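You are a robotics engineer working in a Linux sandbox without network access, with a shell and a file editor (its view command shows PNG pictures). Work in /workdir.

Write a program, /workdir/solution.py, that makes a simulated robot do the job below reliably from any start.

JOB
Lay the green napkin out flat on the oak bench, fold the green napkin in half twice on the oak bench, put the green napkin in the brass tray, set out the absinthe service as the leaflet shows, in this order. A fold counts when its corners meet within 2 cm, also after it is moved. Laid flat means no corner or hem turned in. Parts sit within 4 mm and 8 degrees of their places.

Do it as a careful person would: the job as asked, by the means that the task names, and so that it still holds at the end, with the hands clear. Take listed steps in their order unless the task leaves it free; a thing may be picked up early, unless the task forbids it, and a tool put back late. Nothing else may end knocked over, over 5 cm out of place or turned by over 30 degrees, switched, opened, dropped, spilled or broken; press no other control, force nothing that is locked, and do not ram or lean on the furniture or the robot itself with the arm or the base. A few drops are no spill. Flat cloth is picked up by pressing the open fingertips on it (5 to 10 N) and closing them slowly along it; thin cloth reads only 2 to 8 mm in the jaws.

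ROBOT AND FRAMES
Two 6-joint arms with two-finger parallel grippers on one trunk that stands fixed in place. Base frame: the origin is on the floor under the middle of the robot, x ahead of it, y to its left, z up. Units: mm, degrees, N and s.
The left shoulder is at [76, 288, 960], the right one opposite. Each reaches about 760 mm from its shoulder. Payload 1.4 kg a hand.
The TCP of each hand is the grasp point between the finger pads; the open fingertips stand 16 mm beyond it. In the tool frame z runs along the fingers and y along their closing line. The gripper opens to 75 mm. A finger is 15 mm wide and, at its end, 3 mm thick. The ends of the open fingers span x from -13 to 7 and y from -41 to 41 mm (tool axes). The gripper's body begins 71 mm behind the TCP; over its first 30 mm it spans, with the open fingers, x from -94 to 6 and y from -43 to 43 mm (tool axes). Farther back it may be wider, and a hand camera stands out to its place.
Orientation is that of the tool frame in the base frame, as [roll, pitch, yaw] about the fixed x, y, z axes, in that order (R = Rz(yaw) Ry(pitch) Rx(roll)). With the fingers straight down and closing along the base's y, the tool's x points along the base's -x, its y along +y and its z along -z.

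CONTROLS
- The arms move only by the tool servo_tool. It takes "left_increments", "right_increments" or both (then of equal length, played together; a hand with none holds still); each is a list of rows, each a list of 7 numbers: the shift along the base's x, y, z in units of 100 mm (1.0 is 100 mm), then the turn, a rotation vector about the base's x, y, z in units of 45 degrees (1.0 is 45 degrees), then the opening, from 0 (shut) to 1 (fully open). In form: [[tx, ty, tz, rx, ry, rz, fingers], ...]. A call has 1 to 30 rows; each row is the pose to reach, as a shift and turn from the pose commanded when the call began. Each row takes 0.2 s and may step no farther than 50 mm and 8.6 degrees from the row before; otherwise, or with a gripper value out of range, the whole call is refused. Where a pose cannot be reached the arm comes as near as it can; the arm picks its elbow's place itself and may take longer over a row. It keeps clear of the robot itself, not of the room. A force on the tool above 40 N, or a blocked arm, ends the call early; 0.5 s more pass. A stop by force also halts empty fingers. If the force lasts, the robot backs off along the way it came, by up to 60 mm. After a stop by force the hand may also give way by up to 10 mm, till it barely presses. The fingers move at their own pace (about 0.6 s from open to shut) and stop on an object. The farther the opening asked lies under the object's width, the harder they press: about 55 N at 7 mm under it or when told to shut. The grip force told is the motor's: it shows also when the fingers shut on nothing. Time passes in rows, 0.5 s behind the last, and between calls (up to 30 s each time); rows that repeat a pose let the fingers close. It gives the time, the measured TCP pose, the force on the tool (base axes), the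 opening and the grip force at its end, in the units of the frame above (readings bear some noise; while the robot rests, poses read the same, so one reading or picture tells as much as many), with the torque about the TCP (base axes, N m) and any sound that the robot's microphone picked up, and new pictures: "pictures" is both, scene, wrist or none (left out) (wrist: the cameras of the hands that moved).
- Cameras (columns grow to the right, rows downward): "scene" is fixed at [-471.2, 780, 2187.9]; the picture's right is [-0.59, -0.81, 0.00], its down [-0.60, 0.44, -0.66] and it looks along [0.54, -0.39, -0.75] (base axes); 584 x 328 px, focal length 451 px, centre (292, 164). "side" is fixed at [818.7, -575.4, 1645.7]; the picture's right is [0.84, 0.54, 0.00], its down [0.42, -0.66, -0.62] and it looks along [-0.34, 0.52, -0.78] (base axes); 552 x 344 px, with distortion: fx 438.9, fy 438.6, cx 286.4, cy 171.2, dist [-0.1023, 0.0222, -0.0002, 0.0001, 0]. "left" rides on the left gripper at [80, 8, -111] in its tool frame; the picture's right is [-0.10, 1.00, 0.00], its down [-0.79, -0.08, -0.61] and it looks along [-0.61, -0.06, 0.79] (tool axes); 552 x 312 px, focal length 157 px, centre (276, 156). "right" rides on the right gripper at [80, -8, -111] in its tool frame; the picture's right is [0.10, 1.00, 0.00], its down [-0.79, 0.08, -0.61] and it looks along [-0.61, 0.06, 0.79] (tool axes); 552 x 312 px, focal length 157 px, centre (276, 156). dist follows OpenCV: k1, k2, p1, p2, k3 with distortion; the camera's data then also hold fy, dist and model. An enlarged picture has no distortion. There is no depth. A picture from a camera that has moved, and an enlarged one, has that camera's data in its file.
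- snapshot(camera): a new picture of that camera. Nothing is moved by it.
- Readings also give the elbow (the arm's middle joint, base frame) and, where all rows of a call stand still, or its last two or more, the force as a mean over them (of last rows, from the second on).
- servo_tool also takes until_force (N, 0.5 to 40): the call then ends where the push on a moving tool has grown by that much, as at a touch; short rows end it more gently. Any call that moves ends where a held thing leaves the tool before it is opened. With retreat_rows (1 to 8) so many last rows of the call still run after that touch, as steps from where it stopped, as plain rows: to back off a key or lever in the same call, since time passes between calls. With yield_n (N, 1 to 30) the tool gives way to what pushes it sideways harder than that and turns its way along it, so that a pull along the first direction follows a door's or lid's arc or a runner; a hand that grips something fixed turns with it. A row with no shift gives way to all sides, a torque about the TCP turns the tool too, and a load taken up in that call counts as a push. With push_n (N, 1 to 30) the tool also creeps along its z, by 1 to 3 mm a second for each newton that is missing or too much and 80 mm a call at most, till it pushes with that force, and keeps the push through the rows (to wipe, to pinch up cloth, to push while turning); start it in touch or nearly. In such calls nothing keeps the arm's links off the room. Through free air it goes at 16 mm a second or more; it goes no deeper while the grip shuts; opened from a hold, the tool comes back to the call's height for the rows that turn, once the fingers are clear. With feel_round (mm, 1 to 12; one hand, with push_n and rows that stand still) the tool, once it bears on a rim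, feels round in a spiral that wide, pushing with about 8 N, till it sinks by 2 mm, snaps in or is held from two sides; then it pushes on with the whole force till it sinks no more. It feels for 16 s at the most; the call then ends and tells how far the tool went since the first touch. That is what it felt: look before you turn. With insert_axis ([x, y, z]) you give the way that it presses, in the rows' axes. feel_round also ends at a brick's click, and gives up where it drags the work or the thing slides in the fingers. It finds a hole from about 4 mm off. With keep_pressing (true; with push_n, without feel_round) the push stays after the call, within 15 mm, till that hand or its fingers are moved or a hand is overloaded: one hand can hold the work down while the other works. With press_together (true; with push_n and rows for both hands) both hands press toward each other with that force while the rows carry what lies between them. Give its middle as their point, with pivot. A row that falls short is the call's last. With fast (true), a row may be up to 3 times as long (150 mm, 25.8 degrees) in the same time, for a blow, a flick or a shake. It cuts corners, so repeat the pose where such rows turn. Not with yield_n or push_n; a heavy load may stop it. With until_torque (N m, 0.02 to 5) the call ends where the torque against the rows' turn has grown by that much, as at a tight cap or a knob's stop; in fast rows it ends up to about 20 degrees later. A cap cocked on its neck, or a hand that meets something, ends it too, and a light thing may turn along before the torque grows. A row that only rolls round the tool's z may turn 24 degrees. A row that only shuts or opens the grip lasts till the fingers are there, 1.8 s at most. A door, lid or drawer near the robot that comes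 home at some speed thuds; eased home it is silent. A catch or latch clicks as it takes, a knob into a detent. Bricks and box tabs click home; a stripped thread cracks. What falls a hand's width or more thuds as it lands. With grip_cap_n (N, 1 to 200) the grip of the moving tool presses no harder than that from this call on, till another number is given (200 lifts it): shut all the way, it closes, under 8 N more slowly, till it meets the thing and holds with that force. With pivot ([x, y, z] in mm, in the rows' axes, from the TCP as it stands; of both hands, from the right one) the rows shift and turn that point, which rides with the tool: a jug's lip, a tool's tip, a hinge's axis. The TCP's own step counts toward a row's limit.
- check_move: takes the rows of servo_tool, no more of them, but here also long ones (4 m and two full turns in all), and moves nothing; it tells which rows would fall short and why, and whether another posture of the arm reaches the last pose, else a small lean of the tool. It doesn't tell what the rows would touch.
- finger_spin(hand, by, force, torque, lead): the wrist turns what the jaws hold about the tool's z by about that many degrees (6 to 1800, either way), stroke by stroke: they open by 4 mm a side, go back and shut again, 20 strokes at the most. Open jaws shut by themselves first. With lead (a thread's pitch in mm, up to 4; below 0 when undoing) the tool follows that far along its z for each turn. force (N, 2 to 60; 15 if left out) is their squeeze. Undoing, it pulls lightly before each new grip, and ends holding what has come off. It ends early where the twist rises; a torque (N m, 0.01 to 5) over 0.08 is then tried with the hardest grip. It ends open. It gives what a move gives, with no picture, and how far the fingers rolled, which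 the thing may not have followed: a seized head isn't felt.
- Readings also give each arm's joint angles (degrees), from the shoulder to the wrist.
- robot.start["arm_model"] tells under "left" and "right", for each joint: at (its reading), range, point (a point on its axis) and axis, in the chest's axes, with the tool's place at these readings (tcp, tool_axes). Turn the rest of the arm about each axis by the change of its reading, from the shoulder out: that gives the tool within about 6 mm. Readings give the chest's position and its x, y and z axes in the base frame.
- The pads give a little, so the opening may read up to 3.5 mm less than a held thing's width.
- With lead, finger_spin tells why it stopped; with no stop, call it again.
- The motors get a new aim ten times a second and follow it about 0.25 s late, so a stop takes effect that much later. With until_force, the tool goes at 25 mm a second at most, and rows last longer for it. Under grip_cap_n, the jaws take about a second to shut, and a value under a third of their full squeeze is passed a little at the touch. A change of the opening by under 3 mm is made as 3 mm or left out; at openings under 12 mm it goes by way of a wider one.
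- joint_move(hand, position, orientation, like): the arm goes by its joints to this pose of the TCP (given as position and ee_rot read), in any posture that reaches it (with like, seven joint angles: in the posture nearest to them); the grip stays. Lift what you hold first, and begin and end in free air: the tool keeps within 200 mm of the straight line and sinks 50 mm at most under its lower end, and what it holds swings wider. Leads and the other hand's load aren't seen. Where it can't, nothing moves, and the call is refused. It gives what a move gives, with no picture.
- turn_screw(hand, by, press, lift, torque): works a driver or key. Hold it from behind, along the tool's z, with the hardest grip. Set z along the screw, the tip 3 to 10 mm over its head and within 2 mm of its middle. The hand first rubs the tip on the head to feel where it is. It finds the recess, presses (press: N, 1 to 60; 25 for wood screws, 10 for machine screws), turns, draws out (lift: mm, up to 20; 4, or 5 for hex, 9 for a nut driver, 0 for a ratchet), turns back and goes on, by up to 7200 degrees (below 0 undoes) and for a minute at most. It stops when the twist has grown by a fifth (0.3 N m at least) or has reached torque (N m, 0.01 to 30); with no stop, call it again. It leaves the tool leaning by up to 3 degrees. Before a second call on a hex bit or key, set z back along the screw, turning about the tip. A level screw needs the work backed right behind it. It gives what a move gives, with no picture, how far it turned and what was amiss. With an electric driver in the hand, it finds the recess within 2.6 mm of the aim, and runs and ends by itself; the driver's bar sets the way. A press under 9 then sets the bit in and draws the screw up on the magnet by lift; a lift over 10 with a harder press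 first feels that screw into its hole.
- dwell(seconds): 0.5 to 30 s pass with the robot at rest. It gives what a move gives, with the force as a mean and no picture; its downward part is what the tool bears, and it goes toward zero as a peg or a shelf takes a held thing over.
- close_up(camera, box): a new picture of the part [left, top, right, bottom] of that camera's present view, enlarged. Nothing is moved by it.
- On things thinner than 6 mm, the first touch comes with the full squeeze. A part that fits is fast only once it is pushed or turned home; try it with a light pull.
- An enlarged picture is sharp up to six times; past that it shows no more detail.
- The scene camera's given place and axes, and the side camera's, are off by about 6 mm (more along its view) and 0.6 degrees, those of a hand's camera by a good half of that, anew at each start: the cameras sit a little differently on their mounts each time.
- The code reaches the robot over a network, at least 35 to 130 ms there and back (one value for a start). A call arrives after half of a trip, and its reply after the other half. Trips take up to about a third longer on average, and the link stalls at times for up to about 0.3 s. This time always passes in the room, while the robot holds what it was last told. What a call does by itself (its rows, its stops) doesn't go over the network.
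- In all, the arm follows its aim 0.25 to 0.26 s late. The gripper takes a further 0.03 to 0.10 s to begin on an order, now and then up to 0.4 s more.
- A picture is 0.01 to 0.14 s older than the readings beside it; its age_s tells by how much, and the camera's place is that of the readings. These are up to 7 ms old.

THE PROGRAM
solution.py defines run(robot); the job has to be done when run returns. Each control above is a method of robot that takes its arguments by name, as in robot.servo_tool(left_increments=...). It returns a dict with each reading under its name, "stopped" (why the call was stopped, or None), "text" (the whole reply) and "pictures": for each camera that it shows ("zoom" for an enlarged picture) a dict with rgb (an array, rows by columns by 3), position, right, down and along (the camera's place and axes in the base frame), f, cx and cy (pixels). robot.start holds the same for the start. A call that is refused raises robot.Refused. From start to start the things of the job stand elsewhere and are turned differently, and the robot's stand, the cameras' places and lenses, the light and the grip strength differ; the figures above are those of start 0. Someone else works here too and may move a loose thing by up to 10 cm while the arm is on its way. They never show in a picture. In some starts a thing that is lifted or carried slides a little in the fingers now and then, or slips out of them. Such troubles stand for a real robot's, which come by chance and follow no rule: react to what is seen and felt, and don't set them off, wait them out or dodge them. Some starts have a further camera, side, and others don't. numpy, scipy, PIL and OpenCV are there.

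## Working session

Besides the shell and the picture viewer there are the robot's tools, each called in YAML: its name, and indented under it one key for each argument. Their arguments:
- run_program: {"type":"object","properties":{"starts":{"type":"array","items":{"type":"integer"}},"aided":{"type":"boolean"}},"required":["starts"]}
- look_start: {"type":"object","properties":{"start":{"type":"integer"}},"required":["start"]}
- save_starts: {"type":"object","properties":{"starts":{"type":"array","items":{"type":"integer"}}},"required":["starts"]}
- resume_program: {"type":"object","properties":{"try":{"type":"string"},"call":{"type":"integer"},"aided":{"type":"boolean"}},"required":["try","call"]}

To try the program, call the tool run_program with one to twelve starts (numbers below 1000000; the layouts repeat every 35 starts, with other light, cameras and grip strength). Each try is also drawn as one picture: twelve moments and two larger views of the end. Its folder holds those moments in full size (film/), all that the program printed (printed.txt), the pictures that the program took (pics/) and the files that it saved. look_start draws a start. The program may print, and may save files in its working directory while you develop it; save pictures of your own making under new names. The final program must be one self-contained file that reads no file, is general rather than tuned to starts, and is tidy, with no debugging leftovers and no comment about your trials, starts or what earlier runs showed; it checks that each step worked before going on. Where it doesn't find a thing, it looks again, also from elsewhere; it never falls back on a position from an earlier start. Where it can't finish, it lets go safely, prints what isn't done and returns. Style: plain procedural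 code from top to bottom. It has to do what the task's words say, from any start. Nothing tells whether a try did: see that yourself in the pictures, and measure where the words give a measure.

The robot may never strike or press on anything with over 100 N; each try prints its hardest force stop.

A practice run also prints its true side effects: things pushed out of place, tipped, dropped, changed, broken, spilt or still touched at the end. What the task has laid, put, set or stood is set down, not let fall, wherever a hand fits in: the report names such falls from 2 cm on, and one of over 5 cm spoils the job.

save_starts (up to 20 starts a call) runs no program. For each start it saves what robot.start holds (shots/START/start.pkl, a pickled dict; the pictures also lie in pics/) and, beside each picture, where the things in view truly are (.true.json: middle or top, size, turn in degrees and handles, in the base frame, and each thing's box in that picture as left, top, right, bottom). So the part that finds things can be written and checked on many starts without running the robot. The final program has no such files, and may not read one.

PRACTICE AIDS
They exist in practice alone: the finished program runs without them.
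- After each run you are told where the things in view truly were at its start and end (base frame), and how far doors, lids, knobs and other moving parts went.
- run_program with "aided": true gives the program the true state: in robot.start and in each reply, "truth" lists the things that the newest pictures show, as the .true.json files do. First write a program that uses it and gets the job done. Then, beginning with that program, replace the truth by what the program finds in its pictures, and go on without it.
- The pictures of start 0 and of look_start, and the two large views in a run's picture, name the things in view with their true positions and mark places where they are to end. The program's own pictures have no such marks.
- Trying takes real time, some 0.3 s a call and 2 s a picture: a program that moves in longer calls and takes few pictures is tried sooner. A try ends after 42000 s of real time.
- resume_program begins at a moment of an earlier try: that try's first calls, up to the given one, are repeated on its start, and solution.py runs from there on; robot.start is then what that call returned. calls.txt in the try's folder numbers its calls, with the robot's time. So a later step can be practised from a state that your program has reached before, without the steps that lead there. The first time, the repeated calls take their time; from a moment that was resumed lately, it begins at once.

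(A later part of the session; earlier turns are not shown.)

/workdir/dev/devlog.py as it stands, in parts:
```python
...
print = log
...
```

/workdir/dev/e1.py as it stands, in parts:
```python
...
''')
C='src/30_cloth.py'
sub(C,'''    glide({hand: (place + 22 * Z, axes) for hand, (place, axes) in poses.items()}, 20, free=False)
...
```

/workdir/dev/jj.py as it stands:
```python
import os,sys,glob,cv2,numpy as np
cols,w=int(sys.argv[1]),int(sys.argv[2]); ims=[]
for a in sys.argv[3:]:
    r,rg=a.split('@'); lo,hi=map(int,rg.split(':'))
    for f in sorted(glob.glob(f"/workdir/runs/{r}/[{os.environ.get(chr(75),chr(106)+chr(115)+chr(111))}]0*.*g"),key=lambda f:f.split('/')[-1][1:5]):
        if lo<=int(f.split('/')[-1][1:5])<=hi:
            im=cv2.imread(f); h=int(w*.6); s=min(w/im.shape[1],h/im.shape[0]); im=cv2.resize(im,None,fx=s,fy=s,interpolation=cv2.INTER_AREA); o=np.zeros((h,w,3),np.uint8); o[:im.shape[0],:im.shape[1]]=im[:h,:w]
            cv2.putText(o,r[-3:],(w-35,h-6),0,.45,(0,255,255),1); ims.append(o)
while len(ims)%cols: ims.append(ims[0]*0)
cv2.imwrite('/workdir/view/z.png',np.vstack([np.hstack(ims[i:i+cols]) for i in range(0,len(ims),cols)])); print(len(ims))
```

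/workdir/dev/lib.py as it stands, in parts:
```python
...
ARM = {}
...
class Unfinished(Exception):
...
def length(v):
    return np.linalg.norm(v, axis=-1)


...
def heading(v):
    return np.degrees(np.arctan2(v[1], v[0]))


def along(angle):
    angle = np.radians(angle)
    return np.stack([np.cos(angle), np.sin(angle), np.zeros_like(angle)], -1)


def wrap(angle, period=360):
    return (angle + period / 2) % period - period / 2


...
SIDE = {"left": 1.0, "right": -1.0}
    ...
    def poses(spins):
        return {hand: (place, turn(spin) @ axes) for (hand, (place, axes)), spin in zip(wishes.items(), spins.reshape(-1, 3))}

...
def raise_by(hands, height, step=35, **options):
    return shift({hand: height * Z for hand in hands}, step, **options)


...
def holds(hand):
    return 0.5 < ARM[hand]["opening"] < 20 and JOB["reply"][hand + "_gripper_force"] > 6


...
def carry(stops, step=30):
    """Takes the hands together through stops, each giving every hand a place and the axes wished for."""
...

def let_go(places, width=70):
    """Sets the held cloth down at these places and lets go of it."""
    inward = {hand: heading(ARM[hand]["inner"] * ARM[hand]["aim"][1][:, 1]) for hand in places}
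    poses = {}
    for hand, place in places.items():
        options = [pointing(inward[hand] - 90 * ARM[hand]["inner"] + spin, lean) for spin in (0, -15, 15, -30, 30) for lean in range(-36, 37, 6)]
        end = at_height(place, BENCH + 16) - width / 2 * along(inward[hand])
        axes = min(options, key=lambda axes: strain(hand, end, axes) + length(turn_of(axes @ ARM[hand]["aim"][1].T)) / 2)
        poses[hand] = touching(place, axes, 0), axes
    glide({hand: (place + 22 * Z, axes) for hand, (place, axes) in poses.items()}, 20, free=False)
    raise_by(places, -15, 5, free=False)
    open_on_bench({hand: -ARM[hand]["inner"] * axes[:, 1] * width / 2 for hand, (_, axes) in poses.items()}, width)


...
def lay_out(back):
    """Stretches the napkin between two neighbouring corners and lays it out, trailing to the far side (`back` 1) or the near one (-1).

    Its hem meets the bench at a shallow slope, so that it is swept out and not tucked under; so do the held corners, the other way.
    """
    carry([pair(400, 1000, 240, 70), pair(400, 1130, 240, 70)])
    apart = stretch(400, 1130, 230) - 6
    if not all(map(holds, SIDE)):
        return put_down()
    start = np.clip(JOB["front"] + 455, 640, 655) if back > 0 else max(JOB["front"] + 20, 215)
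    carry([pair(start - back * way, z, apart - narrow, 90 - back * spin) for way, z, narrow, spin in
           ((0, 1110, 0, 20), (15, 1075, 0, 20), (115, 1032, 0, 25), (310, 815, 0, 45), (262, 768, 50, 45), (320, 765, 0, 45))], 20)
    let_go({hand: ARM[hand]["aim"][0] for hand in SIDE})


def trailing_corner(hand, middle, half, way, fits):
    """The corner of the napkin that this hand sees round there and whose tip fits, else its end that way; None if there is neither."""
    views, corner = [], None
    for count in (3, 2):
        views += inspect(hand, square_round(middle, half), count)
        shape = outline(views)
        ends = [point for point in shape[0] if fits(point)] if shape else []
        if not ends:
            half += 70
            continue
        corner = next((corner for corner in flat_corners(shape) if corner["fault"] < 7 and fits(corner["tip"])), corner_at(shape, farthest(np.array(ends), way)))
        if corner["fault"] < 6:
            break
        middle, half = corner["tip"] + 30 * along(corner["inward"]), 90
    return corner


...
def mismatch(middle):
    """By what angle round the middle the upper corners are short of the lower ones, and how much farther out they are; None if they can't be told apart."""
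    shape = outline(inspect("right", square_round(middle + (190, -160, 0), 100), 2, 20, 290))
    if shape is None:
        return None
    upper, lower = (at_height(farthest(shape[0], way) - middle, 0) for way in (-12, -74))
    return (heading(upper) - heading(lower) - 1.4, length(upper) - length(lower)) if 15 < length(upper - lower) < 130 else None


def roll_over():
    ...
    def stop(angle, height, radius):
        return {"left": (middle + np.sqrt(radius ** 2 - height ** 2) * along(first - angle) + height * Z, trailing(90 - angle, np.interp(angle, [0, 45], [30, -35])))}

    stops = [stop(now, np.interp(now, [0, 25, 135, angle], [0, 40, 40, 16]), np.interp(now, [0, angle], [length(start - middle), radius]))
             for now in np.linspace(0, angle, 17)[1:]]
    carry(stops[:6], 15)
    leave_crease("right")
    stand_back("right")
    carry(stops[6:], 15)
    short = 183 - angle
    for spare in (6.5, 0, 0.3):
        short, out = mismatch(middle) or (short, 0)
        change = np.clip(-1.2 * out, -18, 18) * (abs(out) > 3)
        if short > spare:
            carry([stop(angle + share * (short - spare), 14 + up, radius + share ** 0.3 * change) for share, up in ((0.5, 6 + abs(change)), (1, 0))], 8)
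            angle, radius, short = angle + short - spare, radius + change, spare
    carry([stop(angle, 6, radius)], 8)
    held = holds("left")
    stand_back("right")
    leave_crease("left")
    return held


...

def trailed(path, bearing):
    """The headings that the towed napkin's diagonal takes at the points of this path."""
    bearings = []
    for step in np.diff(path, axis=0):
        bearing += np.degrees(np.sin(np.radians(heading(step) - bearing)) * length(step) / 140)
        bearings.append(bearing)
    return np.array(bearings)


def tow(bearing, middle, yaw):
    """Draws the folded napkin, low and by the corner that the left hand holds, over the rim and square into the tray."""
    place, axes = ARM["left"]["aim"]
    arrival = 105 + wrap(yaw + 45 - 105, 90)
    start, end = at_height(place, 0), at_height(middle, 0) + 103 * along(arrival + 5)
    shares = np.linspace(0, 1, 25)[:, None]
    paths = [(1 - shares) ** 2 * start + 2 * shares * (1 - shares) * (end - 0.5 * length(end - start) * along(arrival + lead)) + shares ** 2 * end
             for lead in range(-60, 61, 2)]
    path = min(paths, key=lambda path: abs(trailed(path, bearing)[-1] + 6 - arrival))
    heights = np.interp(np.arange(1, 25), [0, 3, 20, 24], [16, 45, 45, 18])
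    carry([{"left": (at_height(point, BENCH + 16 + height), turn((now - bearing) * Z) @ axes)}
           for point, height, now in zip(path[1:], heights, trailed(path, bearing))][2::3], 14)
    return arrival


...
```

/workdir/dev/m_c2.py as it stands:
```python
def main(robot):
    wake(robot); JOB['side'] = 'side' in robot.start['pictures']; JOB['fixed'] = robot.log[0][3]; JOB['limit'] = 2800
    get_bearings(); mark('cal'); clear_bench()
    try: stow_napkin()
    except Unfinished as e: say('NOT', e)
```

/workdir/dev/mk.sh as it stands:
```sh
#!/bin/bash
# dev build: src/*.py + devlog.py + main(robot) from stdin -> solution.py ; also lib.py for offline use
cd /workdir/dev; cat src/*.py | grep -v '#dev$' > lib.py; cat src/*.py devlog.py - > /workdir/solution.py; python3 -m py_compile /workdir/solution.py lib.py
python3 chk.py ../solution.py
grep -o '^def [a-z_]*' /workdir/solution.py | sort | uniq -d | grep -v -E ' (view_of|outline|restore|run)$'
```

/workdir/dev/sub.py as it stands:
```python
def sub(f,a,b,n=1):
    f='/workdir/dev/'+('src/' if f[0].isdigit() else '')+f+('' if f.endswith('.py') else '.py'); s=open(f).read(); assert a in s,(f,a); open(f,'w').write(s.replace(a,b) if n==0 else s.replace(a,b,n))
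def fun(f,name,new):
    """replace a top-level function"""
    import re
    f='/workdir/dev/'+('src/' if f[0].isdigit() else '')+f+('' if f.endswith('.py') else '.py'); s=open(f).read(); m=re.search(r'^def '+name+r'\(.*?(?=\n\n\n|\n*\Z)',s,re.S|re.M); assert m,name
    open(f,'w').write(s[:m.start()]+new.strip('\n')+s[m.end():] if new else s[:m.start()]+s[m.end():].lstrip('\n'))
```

```bash
cd /workdir/dev; grep -E "lacks|flat\?|   sides|== pass" ../runs/125_start467/dev.txt | sed 's/\[\[.*\]\]//; s/\. / /g; s/  */ /g; s/, /,/g; s/\.\]/]/g' | uniq | tail -52 | tr '\n' ' ' | sed 's/ sides/\n sides/g' | cut -c1-230; K=s python3 jj.py 5 380 125_start467@585:840
```

```text
 sides [301 360 371 374] diag [488 505] h [0 1 0 0]  lacks [25 20] [1,1,1,1] [0,0,0,0] [ 6 4 19 23]  flat? 0.903 [2 2 2 2] [362 371 372 332] [4,3,6,11] 
 sides [314 369 374 374] diag [488 523] h [0 0 0 0]  lacks [ 8 21] [1,1,1,1] [0,0,0,0] [ 6 8 4 26]  flat? 0.94 [2 2 2 2] [343 371 374 370] [7,4,3,2] 
 sides [309 365 370 374] diag [490 511] h [0 0 0 0]  lacks [19 19] [1,1,1,1] [0,0,0,0] [ 4 2 15 19]  flat? 0.92 [2 2 2 2] [366 370 371 339] [4,3,3,9] == pass 90 pair -1.0 5.173441196644303 
 sides [338 362 277 369] diag [482 471] h [0 0 0 2]  lacks [58 19] [1,0,1,1] [0,0,0,0] [40 49 23 12]  flat? 0.826 [57 13 2 2] [361 357 380 352] [65,9,0,40] 
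 sides [336 370 344 372] diag [481 525] h [0 0 0 1]  lacks [ 8 27] [1,1,1,1] [0,0,0,0] [ 2 16 3 19]  flat? 0.957 [2 2 2 2] [372 357 371 351] [4,4,0,0] 
 sides [340 366 343 374] diag [492 515] h [0 0 0 1]  lacks [15 18] [1,1,1,1] [0,0,0,0] [ 6 7 9 12]  flat? 0.944 [2 2 2 2] [368 360 371 354] [4,7,0,0] 
 sides [336 365 343 372] diag [493 509] h [0 0 0 1]  lacks [21 18] [1,1,1,1] [0,0,0,0] [ 7 6 13 12]  flat? 0.931 [2 2 2 2] [367 359 369 351] [3,7,2,0] 
 sides [340 367 344 375] diag [486 523] h [0 0 0 1]  lacks [10 23] [1,1,1,1] [0,0,0,0] [ 5 10 6 12]  flat? 0.954 [2 2 2 2] [369 357 371 355] [2,3,2,0] 
 sides [338 364 342 373] diag [495 508] h [0 0 0 1]  lacks [23 17] [1,1,1,1] [0,0,0,0] [11 3 9 13]  flat? 0.928 [2 2 2 2] [364 359 369 352] [3,7,3,0] == pass 40 pair 1.0 2.7028391735295223 
 sides [341 370 315 371] diag [508 480] h [0 0 0 0]  lacks [58 13] [1,1,1,1] [0,0,0,0] [23 60 35 15]  flat? 0.888 [48 2 2 2] [376 356 370 355] [15,1,0,35] 
 sides [342 373 376 376] diag [507 529] h [0 0 0 1]  lacks [ 4 19] [1,1,1,1] [0,0,0,0] [ 8 11 8 14]  flat? 0.977 [2 2 2 2] [370 370 370 357] [0,1,0,4] 
 sides [336 364 375 375] diag [512 513] h [0 0 0 1]  lacks [16 10] [1,1,1,1] [0,0,0,0] [ 3 4 12 10]  flat? 0.95 [2 2 2 2] [365 373 372 352] [3,3,2,6] 
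 sides [343 371 375 375] diag [510 525] h [0 0 0 1]  lacks [ 7 14] [1,1,1,1] [0,0,0,0] [ 2 3 6 10]  flat? 0.97 [2 2 2 2] [370 371 371 357] [1,1,2,3] 
 sides [341 369 376 376] diag [513 520] h [0 0 0 1]  lacks [10 10] [1,1,1,1] [0,0,0,0] [2 2 8 8]  flat? 0.967 [2 2 2 2] [370 375 372 356] [2,2,1,4] 
 sides [342 371 374 373] diag [513 519] h [0 0 0 1]  lacks [10 10] [1,1,1,1] [0,0,0,0] [1 1 8 7]  flat? 0.965 [2 2 2 2] [371 372 370 357] [2,2,1,4] 
 sides [343 372 373 375] diag [511 523] h [0 0 0 1]  lacks [ 9 13] [1,1,1,1] [0,0,0,0] [1 3 7 8]  flat? 0.969 [2 2 2 2] [371 371 370 357] [1,3,2,2] 
 sides [341 369 376 376] diag [514 520] h [0 0 0 1]  flat? 0.969 [2 2 2 2] [370 375 374 354] [3,2,2,3] 
10
```

View /workdir/view/z.png

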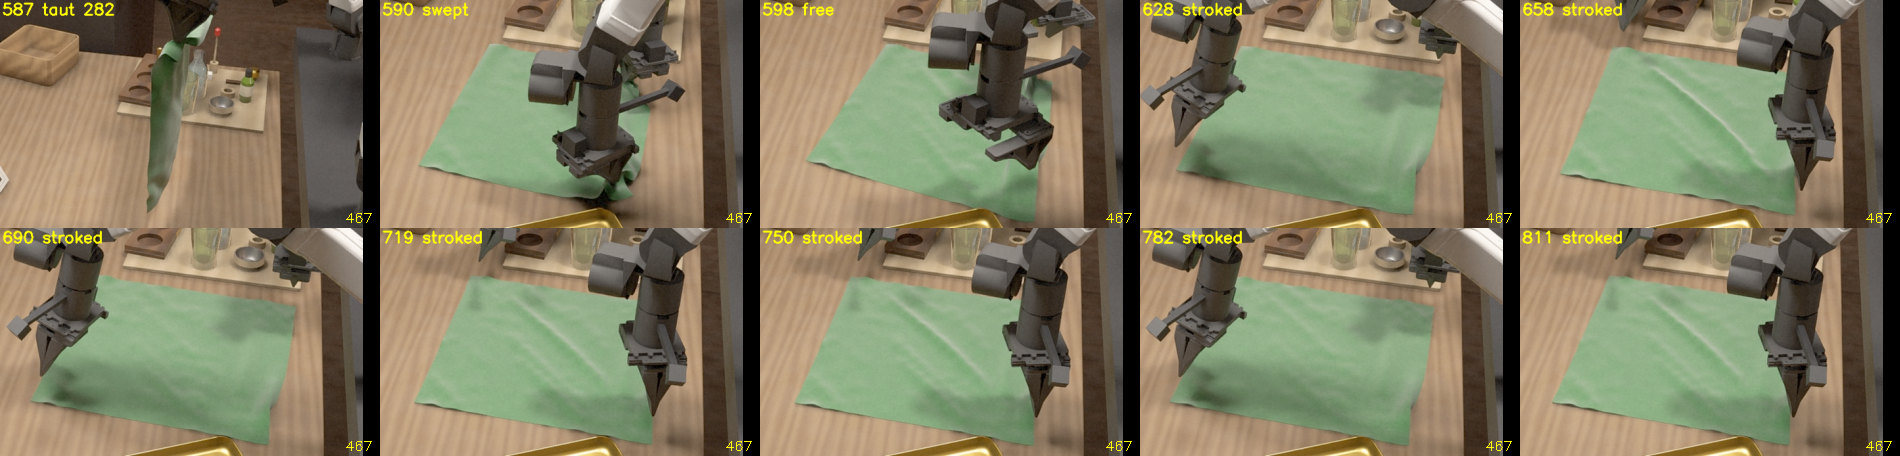

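```bash
cd /workdir/dev; ls ../runs/125_start467/ | grep -E '^[os]0' | tr '\n' ' '; K=so python3 jj.py 5 380 125_start467@190:365 125_start467@820:840
```

```text
o0036.png o0104.png o0120.png o0124.png o0155.png o0196.png o0245.png o0275.png o0307.png o0336.png o0366.png o0414.png o0444.png o0475.png o0507.png o0538.png o0569.png o0618.png o0648.png o0680.png o0710.png o0741.png o0772.png o0802.png o0833.png s0112.png s0190.png s0214.png s0217.png s0225.png s0255.png s0286.png s0316.png s0345.png s0383.png s0386.png s0394.png s0424.png s0453.png s0485.png s0518.png s0548.png s0587.png s0590.png s0598.png s0628.png s0658.png s0690.png s0719.png s0750.png s0782.png s0811.png 15
```

View /workdir/view/z.png

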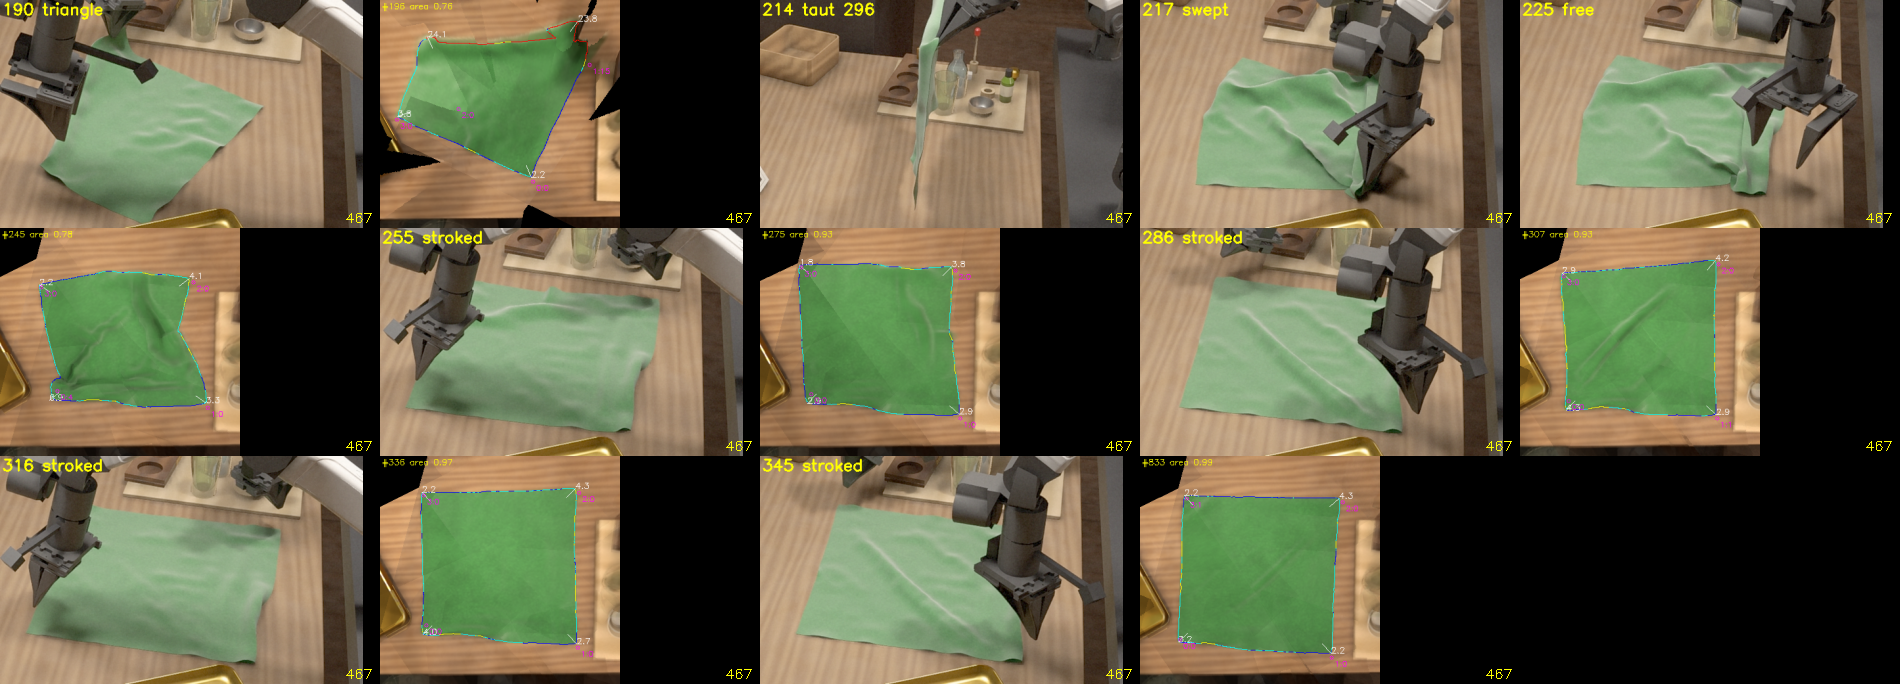

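```bash
cd /workdir/dev; python3 - <<'E'
from sub import *
sub('30_cloth','JOB["reply"][hand + "_gripper_force"] > 6','JOB["reply"][hand + "_gripper_force"] > 1.5')
sub('60_run','JOB["reply"][hand + "_gripper_force"] > 6','JOB["reply"][hand + "_gripper_force"] > 1.5')
sub('30_cloth','''    """The corner of the napkin that this hand sees round there and whose tip fits, else its end that way; None if there is neither."""''',
'''    """The corner of the napkin that this hand sees round there and whose tip fits, else its end that way; None if there is neither.

    The right hand is to pinch it along the furrows that run to the left hand.
    """''')
sub('30_cloth','''        middle, half = corner["tip"] + 30 * along(corner["inward"]), 90
    return corner
''','''        middle, half = corner["tip"] + 30 * along(corner["inward"]), 90
    return dict(corner, askew=np.clip(wrap(96 - corner["inward"]), -30, 30)) if corner and hand == "right" else corner
''')
sub('30_cloth','(262, 768, 50, 45), (320, 765, 0, 45))]','(264, 768, 50, 45),\n            (258, 756, 54, 45), (318, 756, 0, 45))]')
sub('30_cloth','''def let_go(places, width=70):
    """Sets the held cloth down at these places and lets go of it."""''','''def let_go(places, height=22, width=70):
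    """Sets the held cloth down at these places, from this height, and lets go of it."""''')
sub('30_cloth','''(place + 22 * Z, axes) for hand, (place, axes) in poses.items()}, 20, free=False)
    raise_by(places, -15, 5, free=False)''','''(place + height * Z, axes) for hand, (place, axes) in poses.items()}, 20, free=False)
    raise_by(places, 7 - height, 5, free=False)''')
sub('30_cloth','let_go({hand: ARM[hand]["aim"][0] for hand in SIDE})','let_go({hand: ARM[hand]["aim"][0] for hand in SIDE}, 8)')
sub('35_fold','heading(lower) - 1.4, length(upper) - length(lower)) if 15 <','heading(lower) - 2.1, length(upper) - length(lower)) if 15 <')
sub('35_fold','''    for spare in (6.5, 0, 0.3):
        short, out = mismatch(middle) or (short, 0)
        change = np.clip(-1.2 * out, -18, 18) * (abs(out) > 3)
        if short > spare:
            carry([stop(angle + share * (short - spare), 14 + up, radius + share ** 0.3 * change) for share, up in ((0.5, 6 + abs(change)), (1, 0))], 8)
            angle, radius, short = angle + short - spare, radius + change, spare
''','''    for spare in (6.5, 0):
        short, out = mismatch(middle) or (short, 0)
        change = np.clip(-1.2 * out, -18, 18) * (abs(out) > 3)
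        swing = short - spare - 0.15 * change
        carry([stop(angle + share * swing, 14 + up, radius + share ** 0.3 * change) for share, up in ((0.5, 6 + abs(change)), (1, 0))], 8)
        angle, radius, short = angle + swing, radius + change, spare
''')
sub('35_fold','''arrival = 105 + wrap(yaw + 45 - 105, 90)''','''arrival = 103 + wrap(yaw + 45 - 103, 90)''')
sub('35_fold','''(end - 0.5 * length(end - start) * along(arrival + lead)) + shares ** 2 * end
             for lead in range(-60, 61, 2)]''','''(end - arm * length(end - start) * along(arrival + lead)) + shares ** 2 * end
             for lead in range(-60, 61) for arm in [np.interp(lead, [25, 60], [0.5, 0.95])]]''')
E
python3 - <<'E'
import re
s=open('/workdir/dev/src/35_fold.py').read()
from lib import *
exec(s[s.index('def trailed'):s.index('def tow')])
for mid,arr in (((407,457),139.5),((440,447),131.5),((383,476),147),((385,478),78),((400,470),59),((360,508),132)):
    start=np.array([329,111.,0]); end=np.array([*mid,0])+103*along(arr+5); sh=np.linspace(0,1,25)[:,None]
    P=[((1-sh)**2*start+2*sh*(1-sh)*(end-np.interp(l,[25,60],[.5,.95])*length(end-start)*along(arr+l))+sh**2*end,l) for l in range(-60,61)]
    p,l=min(P,key=lambda p:abs(trailed(p[0],135)[-1]+6-arr)); print(arr,l,trailed(p,135)[3::4].round(),p[::4,:2].round().astype(int).tolist())
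E
cat t_tail.py | head -20 | cut -c1-240; grep -n "gripper_force" src/*.py | cut -c1-170
```

```text
139.5 41 [ 87.  75.  77.  88. 107. 134.] [[329, 111], [407, 236], [453, 338], [468, 417], [451, 473], [403, 506], [323, 517]]
131.5 38 [ 86.  72.  73.  83. 100. 125.] [[329, 111], [415, 222], [468, 315], [490, 391], [480, 451], [439, 493], [365, 518]]
147 42 [ 87.  77.  81.  92. 112. 141.] [[329, 111], [400, 250], [439, 361], [449, 444], [427, 499], [375, 526], [292, 524]]
78 -19 [117. 105.  96.  88.  80.  72.] [[329, 111], [316, 198], [313, 281], [319, 361], [336, 438], [362, 511], [398, 580]]
59 -36 [115. 104.  93.  82.  69.  53.] [[329, 111], [305, 224], [298, 321], [309, 404], [337, 472], [382, 525], [445, 563]]
132 27 [ 95.  84.  86.  94. 108. 126.] [[329, 111], [379, 229], [407, 331], [411, 417], [392, 487], [350, 541], [285, 578]]
import sys,glob,pickle,re,numpy as np
from lib import *
for d in sorted(sum((glob.glob(f'/workdir/runs/{a}_*') for a in sys.argv[1:]),[])):
    T=open(d+'/dev.txt').read().split('\n'); L=pickle.load(open(d+'/log.pkl','rb')); ARM.update(L['arm'])
    for i,l in enumerate(T):
        if not l.startswith('swept'): continue
        def get(l):
            n=int(re.search(r'#(\d+)',l)[1]); c=np.array(eval(l[l.index('[['):l.index(']]')+2]),float); r=L['log'][n-1][2]
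            k=n
            while 'left_joint angles' not in L['log'][k][2]: k-=1
            r=L['log'][k][2]; f={}
            for h in SIDE: q=read_joints(h,r); p,R=forward(h,q+ARM[h]['offset']+slack(h,q,0*q)); f[h]=p+R@[-2,0,16]
            return c,f
        ct,ft=get([x for x in T[:i] if x.startswith('taut')][-1]); cs,fs=get(l); cf,_=get([x for x in T[i:] if x.startswith('free')][0])
        lk=[x for x in T[i:] if 'lacks' in x][:3]; s=''
        for h in SIDE:
            k=length(ct-ft[h]).argmin(); out=unit(np.array([np.sign(fs[h][0]-450),SIDE[h],0]))
            s+=f" {h[0]} hang {ft[h][2]-ct[k,2]:3.0f} out {(cs[k]-fs[h])@out:4.0f} z{cs[k,2]-736:3.0f} fz{fs[h][2]-735:3.0f} then {(cf[k]-cs[k])@out:4.0f} z{cf[k,2]-736:3.0f} |"
        print(d[-12:-9],d[-3:],s,[x.split('] [')[2].replace(', ',',') for x in lk])
src/30_cloth.py:74:    for hand in [hand for hand in hands if ARM[hand]["opening"] > 5 and JOB["reply"][hand + "_gripper_force"] < 35]:
src/30_cloth.py:111:    return 0.5 < ARM[hand]["opening"] < 20 and JOB["reply"][hand + "_gripper_force"] > 1.5
src/50_parts.py:143:    return -6 < ARM["right"]["opening"] - GRIPS[name][0] < 4.5 and JOB["reply"]["right_gripper_force"] > 3
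src/60_run.py:46:        if arm["opening"] > 0.5 and JOB["reply"][hand + "_gripper_force"] > 1.5:
```

```bash
cd /workdir/dev; sed -i "s/JOB\['limit'\] = 2800/JOB['limit'] = 2200; JOB['jaws'] = True/" m_c2.py; ./mk.sh < m_c2.py; python3 t_tail.py 125 | cut -c1-150; timeout 500 python3 t_dry.py 0 25 2>&1 | grep -v "leeway 1 " | grep -E "carry cost|lay_out|Error|===" | cut -c1-170 | head -20; cat t_dry2.py | cut -c1-200 | tail -8
```

```text
125 455  l hang   1 out   -7 z 11 fz 14 then   28 z  0 | r hang  34 out   25 z  2 fz 16 then   60 z  0 | ['0,0,0,20', '0,0,0,19', '0,0,0,13']
125 456  l hang  24 out   37 z  0 fz 14 then   62 z  0 | r hang  32 out   40 z  5 fz 16 then   -1 z  2 | ['0,0,0,0', '0,0,0,0', '0,0,0,0']
125 457  l hang  27 out   21 z  0 fz 12 then   68 z 14 | r hang  46 out   32 z  0 fz 13 then   34 z  0 | ['0,0,0,0', '0,0,0,0', '0,0,0,0']
125 458  l hang  28 out   46 z  5 fz 13 then   50 z  3 | r hang  83 out   35 z  0 fz 17 then   57 z  0 | ['20,0,0,0', '0,0,0,56', '0,44,0,30']
125 460  l hang   4 out   -5 z  7 fz 15 then   11 z  0 | r hang  22 out    1 z 11 fz 17 then   28 z  7 | ['0,0,0,28', '0,0,0,27', '0,0,0,0']
125 460  l hang  47 out   37 z 13 fz 14 then   45 z 18 | r hang  29 out   17 z 17 fz 15 then   35 z 16 | ['0,0,0,0']
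125 461  l hang   4 out    3 z 10 fz 14 then   64 z  0 | r hang  58 out   32 z  1 fz 14 then   76 z  0 | ['0,0,0,0', '0,0,0,0', '0,0,0,0']
125 462  l hang  21 out    3 z  0 fz 15 then   61 z  0 | r hang  51 out   29 z  1 fz 13 then   80 z  1 | ['0,0,0,0', '0,0,0,0', '0,0,0,0']
125 463  l hang  23 out   24 z  0 fz 13 then   74 z  2 | r hang  43 out   18 z  0 fz 14 then   70 z  0 | ['17,0,0,0', '0,0,0,0', '0,0,0,0']
125 464  l hang  25 out   11 z  0 fz 13 then   73 z  2 | r hang  20 out   29 z 11 fz 15 then   31 z  0 | ['0,0,0,0', '0,0,0,0', '0,0,0,0']
125 465  l hang  33 out   43 z  1 fz 14 then   56 z  0 | r hang  30 out   25 z  0 fz 17 then   42 z  3 | ['0,0,0,0', '0,0,0,0', '0,0,0,0']
125 466  l hang  79 out   51 z  0 fz 15 then   40 z  0 | r hang  59 out   70 z  7 fz 18 then   45 z  8 | ['0,0,0,0', '24,0,35,38', '21,0,0,0']
125 466  l hang  10 out   12 z 11 fz 14 then   70 z 12 | r hang  44 out   18 z 15 fz 14 then   69 z  1 | ['21,0,0,0', '0,0,0,0', '0,0,0,0']
125 467  l hang  13 out   -1 z  3 fz 14 then    6 z  4 | r hang  34 out   50 z  8 fz 16 then   48 z  0 | ['0,0,0,0', '0,0,0,0', '0,0,0,0']
125 467  l hang  35 out   16 z  0 fz 15 then   39 z  2 | r hang  32 out   14 z  9 fz 19 then   45 z  0 | ['0,0,0,0', '0,0,0,0', '0,0,0,0']
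125 467  l hang  27 out   30 z  0 fz 13 then   48 z  0 | r hang  30 out   35 z  0 fz 13 then   59 z  0 | ['0,0,0,0', '0,0,0,0', '0,0,0,0']
=== layout 0
tent [8, 8] strip [133 129 132 137]; mis 0.4 0; mis 0.4 0; fold 231/231; === layout 25
    shapes = [tk(0,22)]*2+[tk(1,12),tk(2,45),tk(2,45),tk(3,22),tk(3,22),sq(245,619,0)]; r._r.limit = -12
    S.find_napkin = lambda m, h: (S.survey(m, h), shapes.pop(0) if len(shapes) > 1 else shapes[0])[1]; S.outline = lambda *a, **k: None
    cs = [(c1, 90, 10), ((390, 60, 736), 90, 3), ((300, lane - 60, 736), 10, 3), (c1 + (0, 20, 0), 117, 3), ((315, lane - 100, 736), 19, 3)] + [((390, 60, 736), 90, 3), ((300, lane - 60, 736), 10, 3)]
    def tc(h, m, half, way, fits):
        S.inspect(h, S.square_round(m, half)); p, i, f = cs.pop(0); p = np.array(p, float); assert fits(p), p; return dict(tip=p, inward=i, fault=f, sharp=f<9, askew=-36*(h=='right'))
    S.stretch = lambda x, z, a, most=0: (S.carry([S.pair(x, z, a + 105 * (z > 1100) + 10, 70)]), a + 105 * (z > 1100))[1]
    S.trailing_corner = tc; S.stand_back('left', 'right')
    S.spread_napkin(S.find_napkin(heap[0].mean(0), 160)); print()
```

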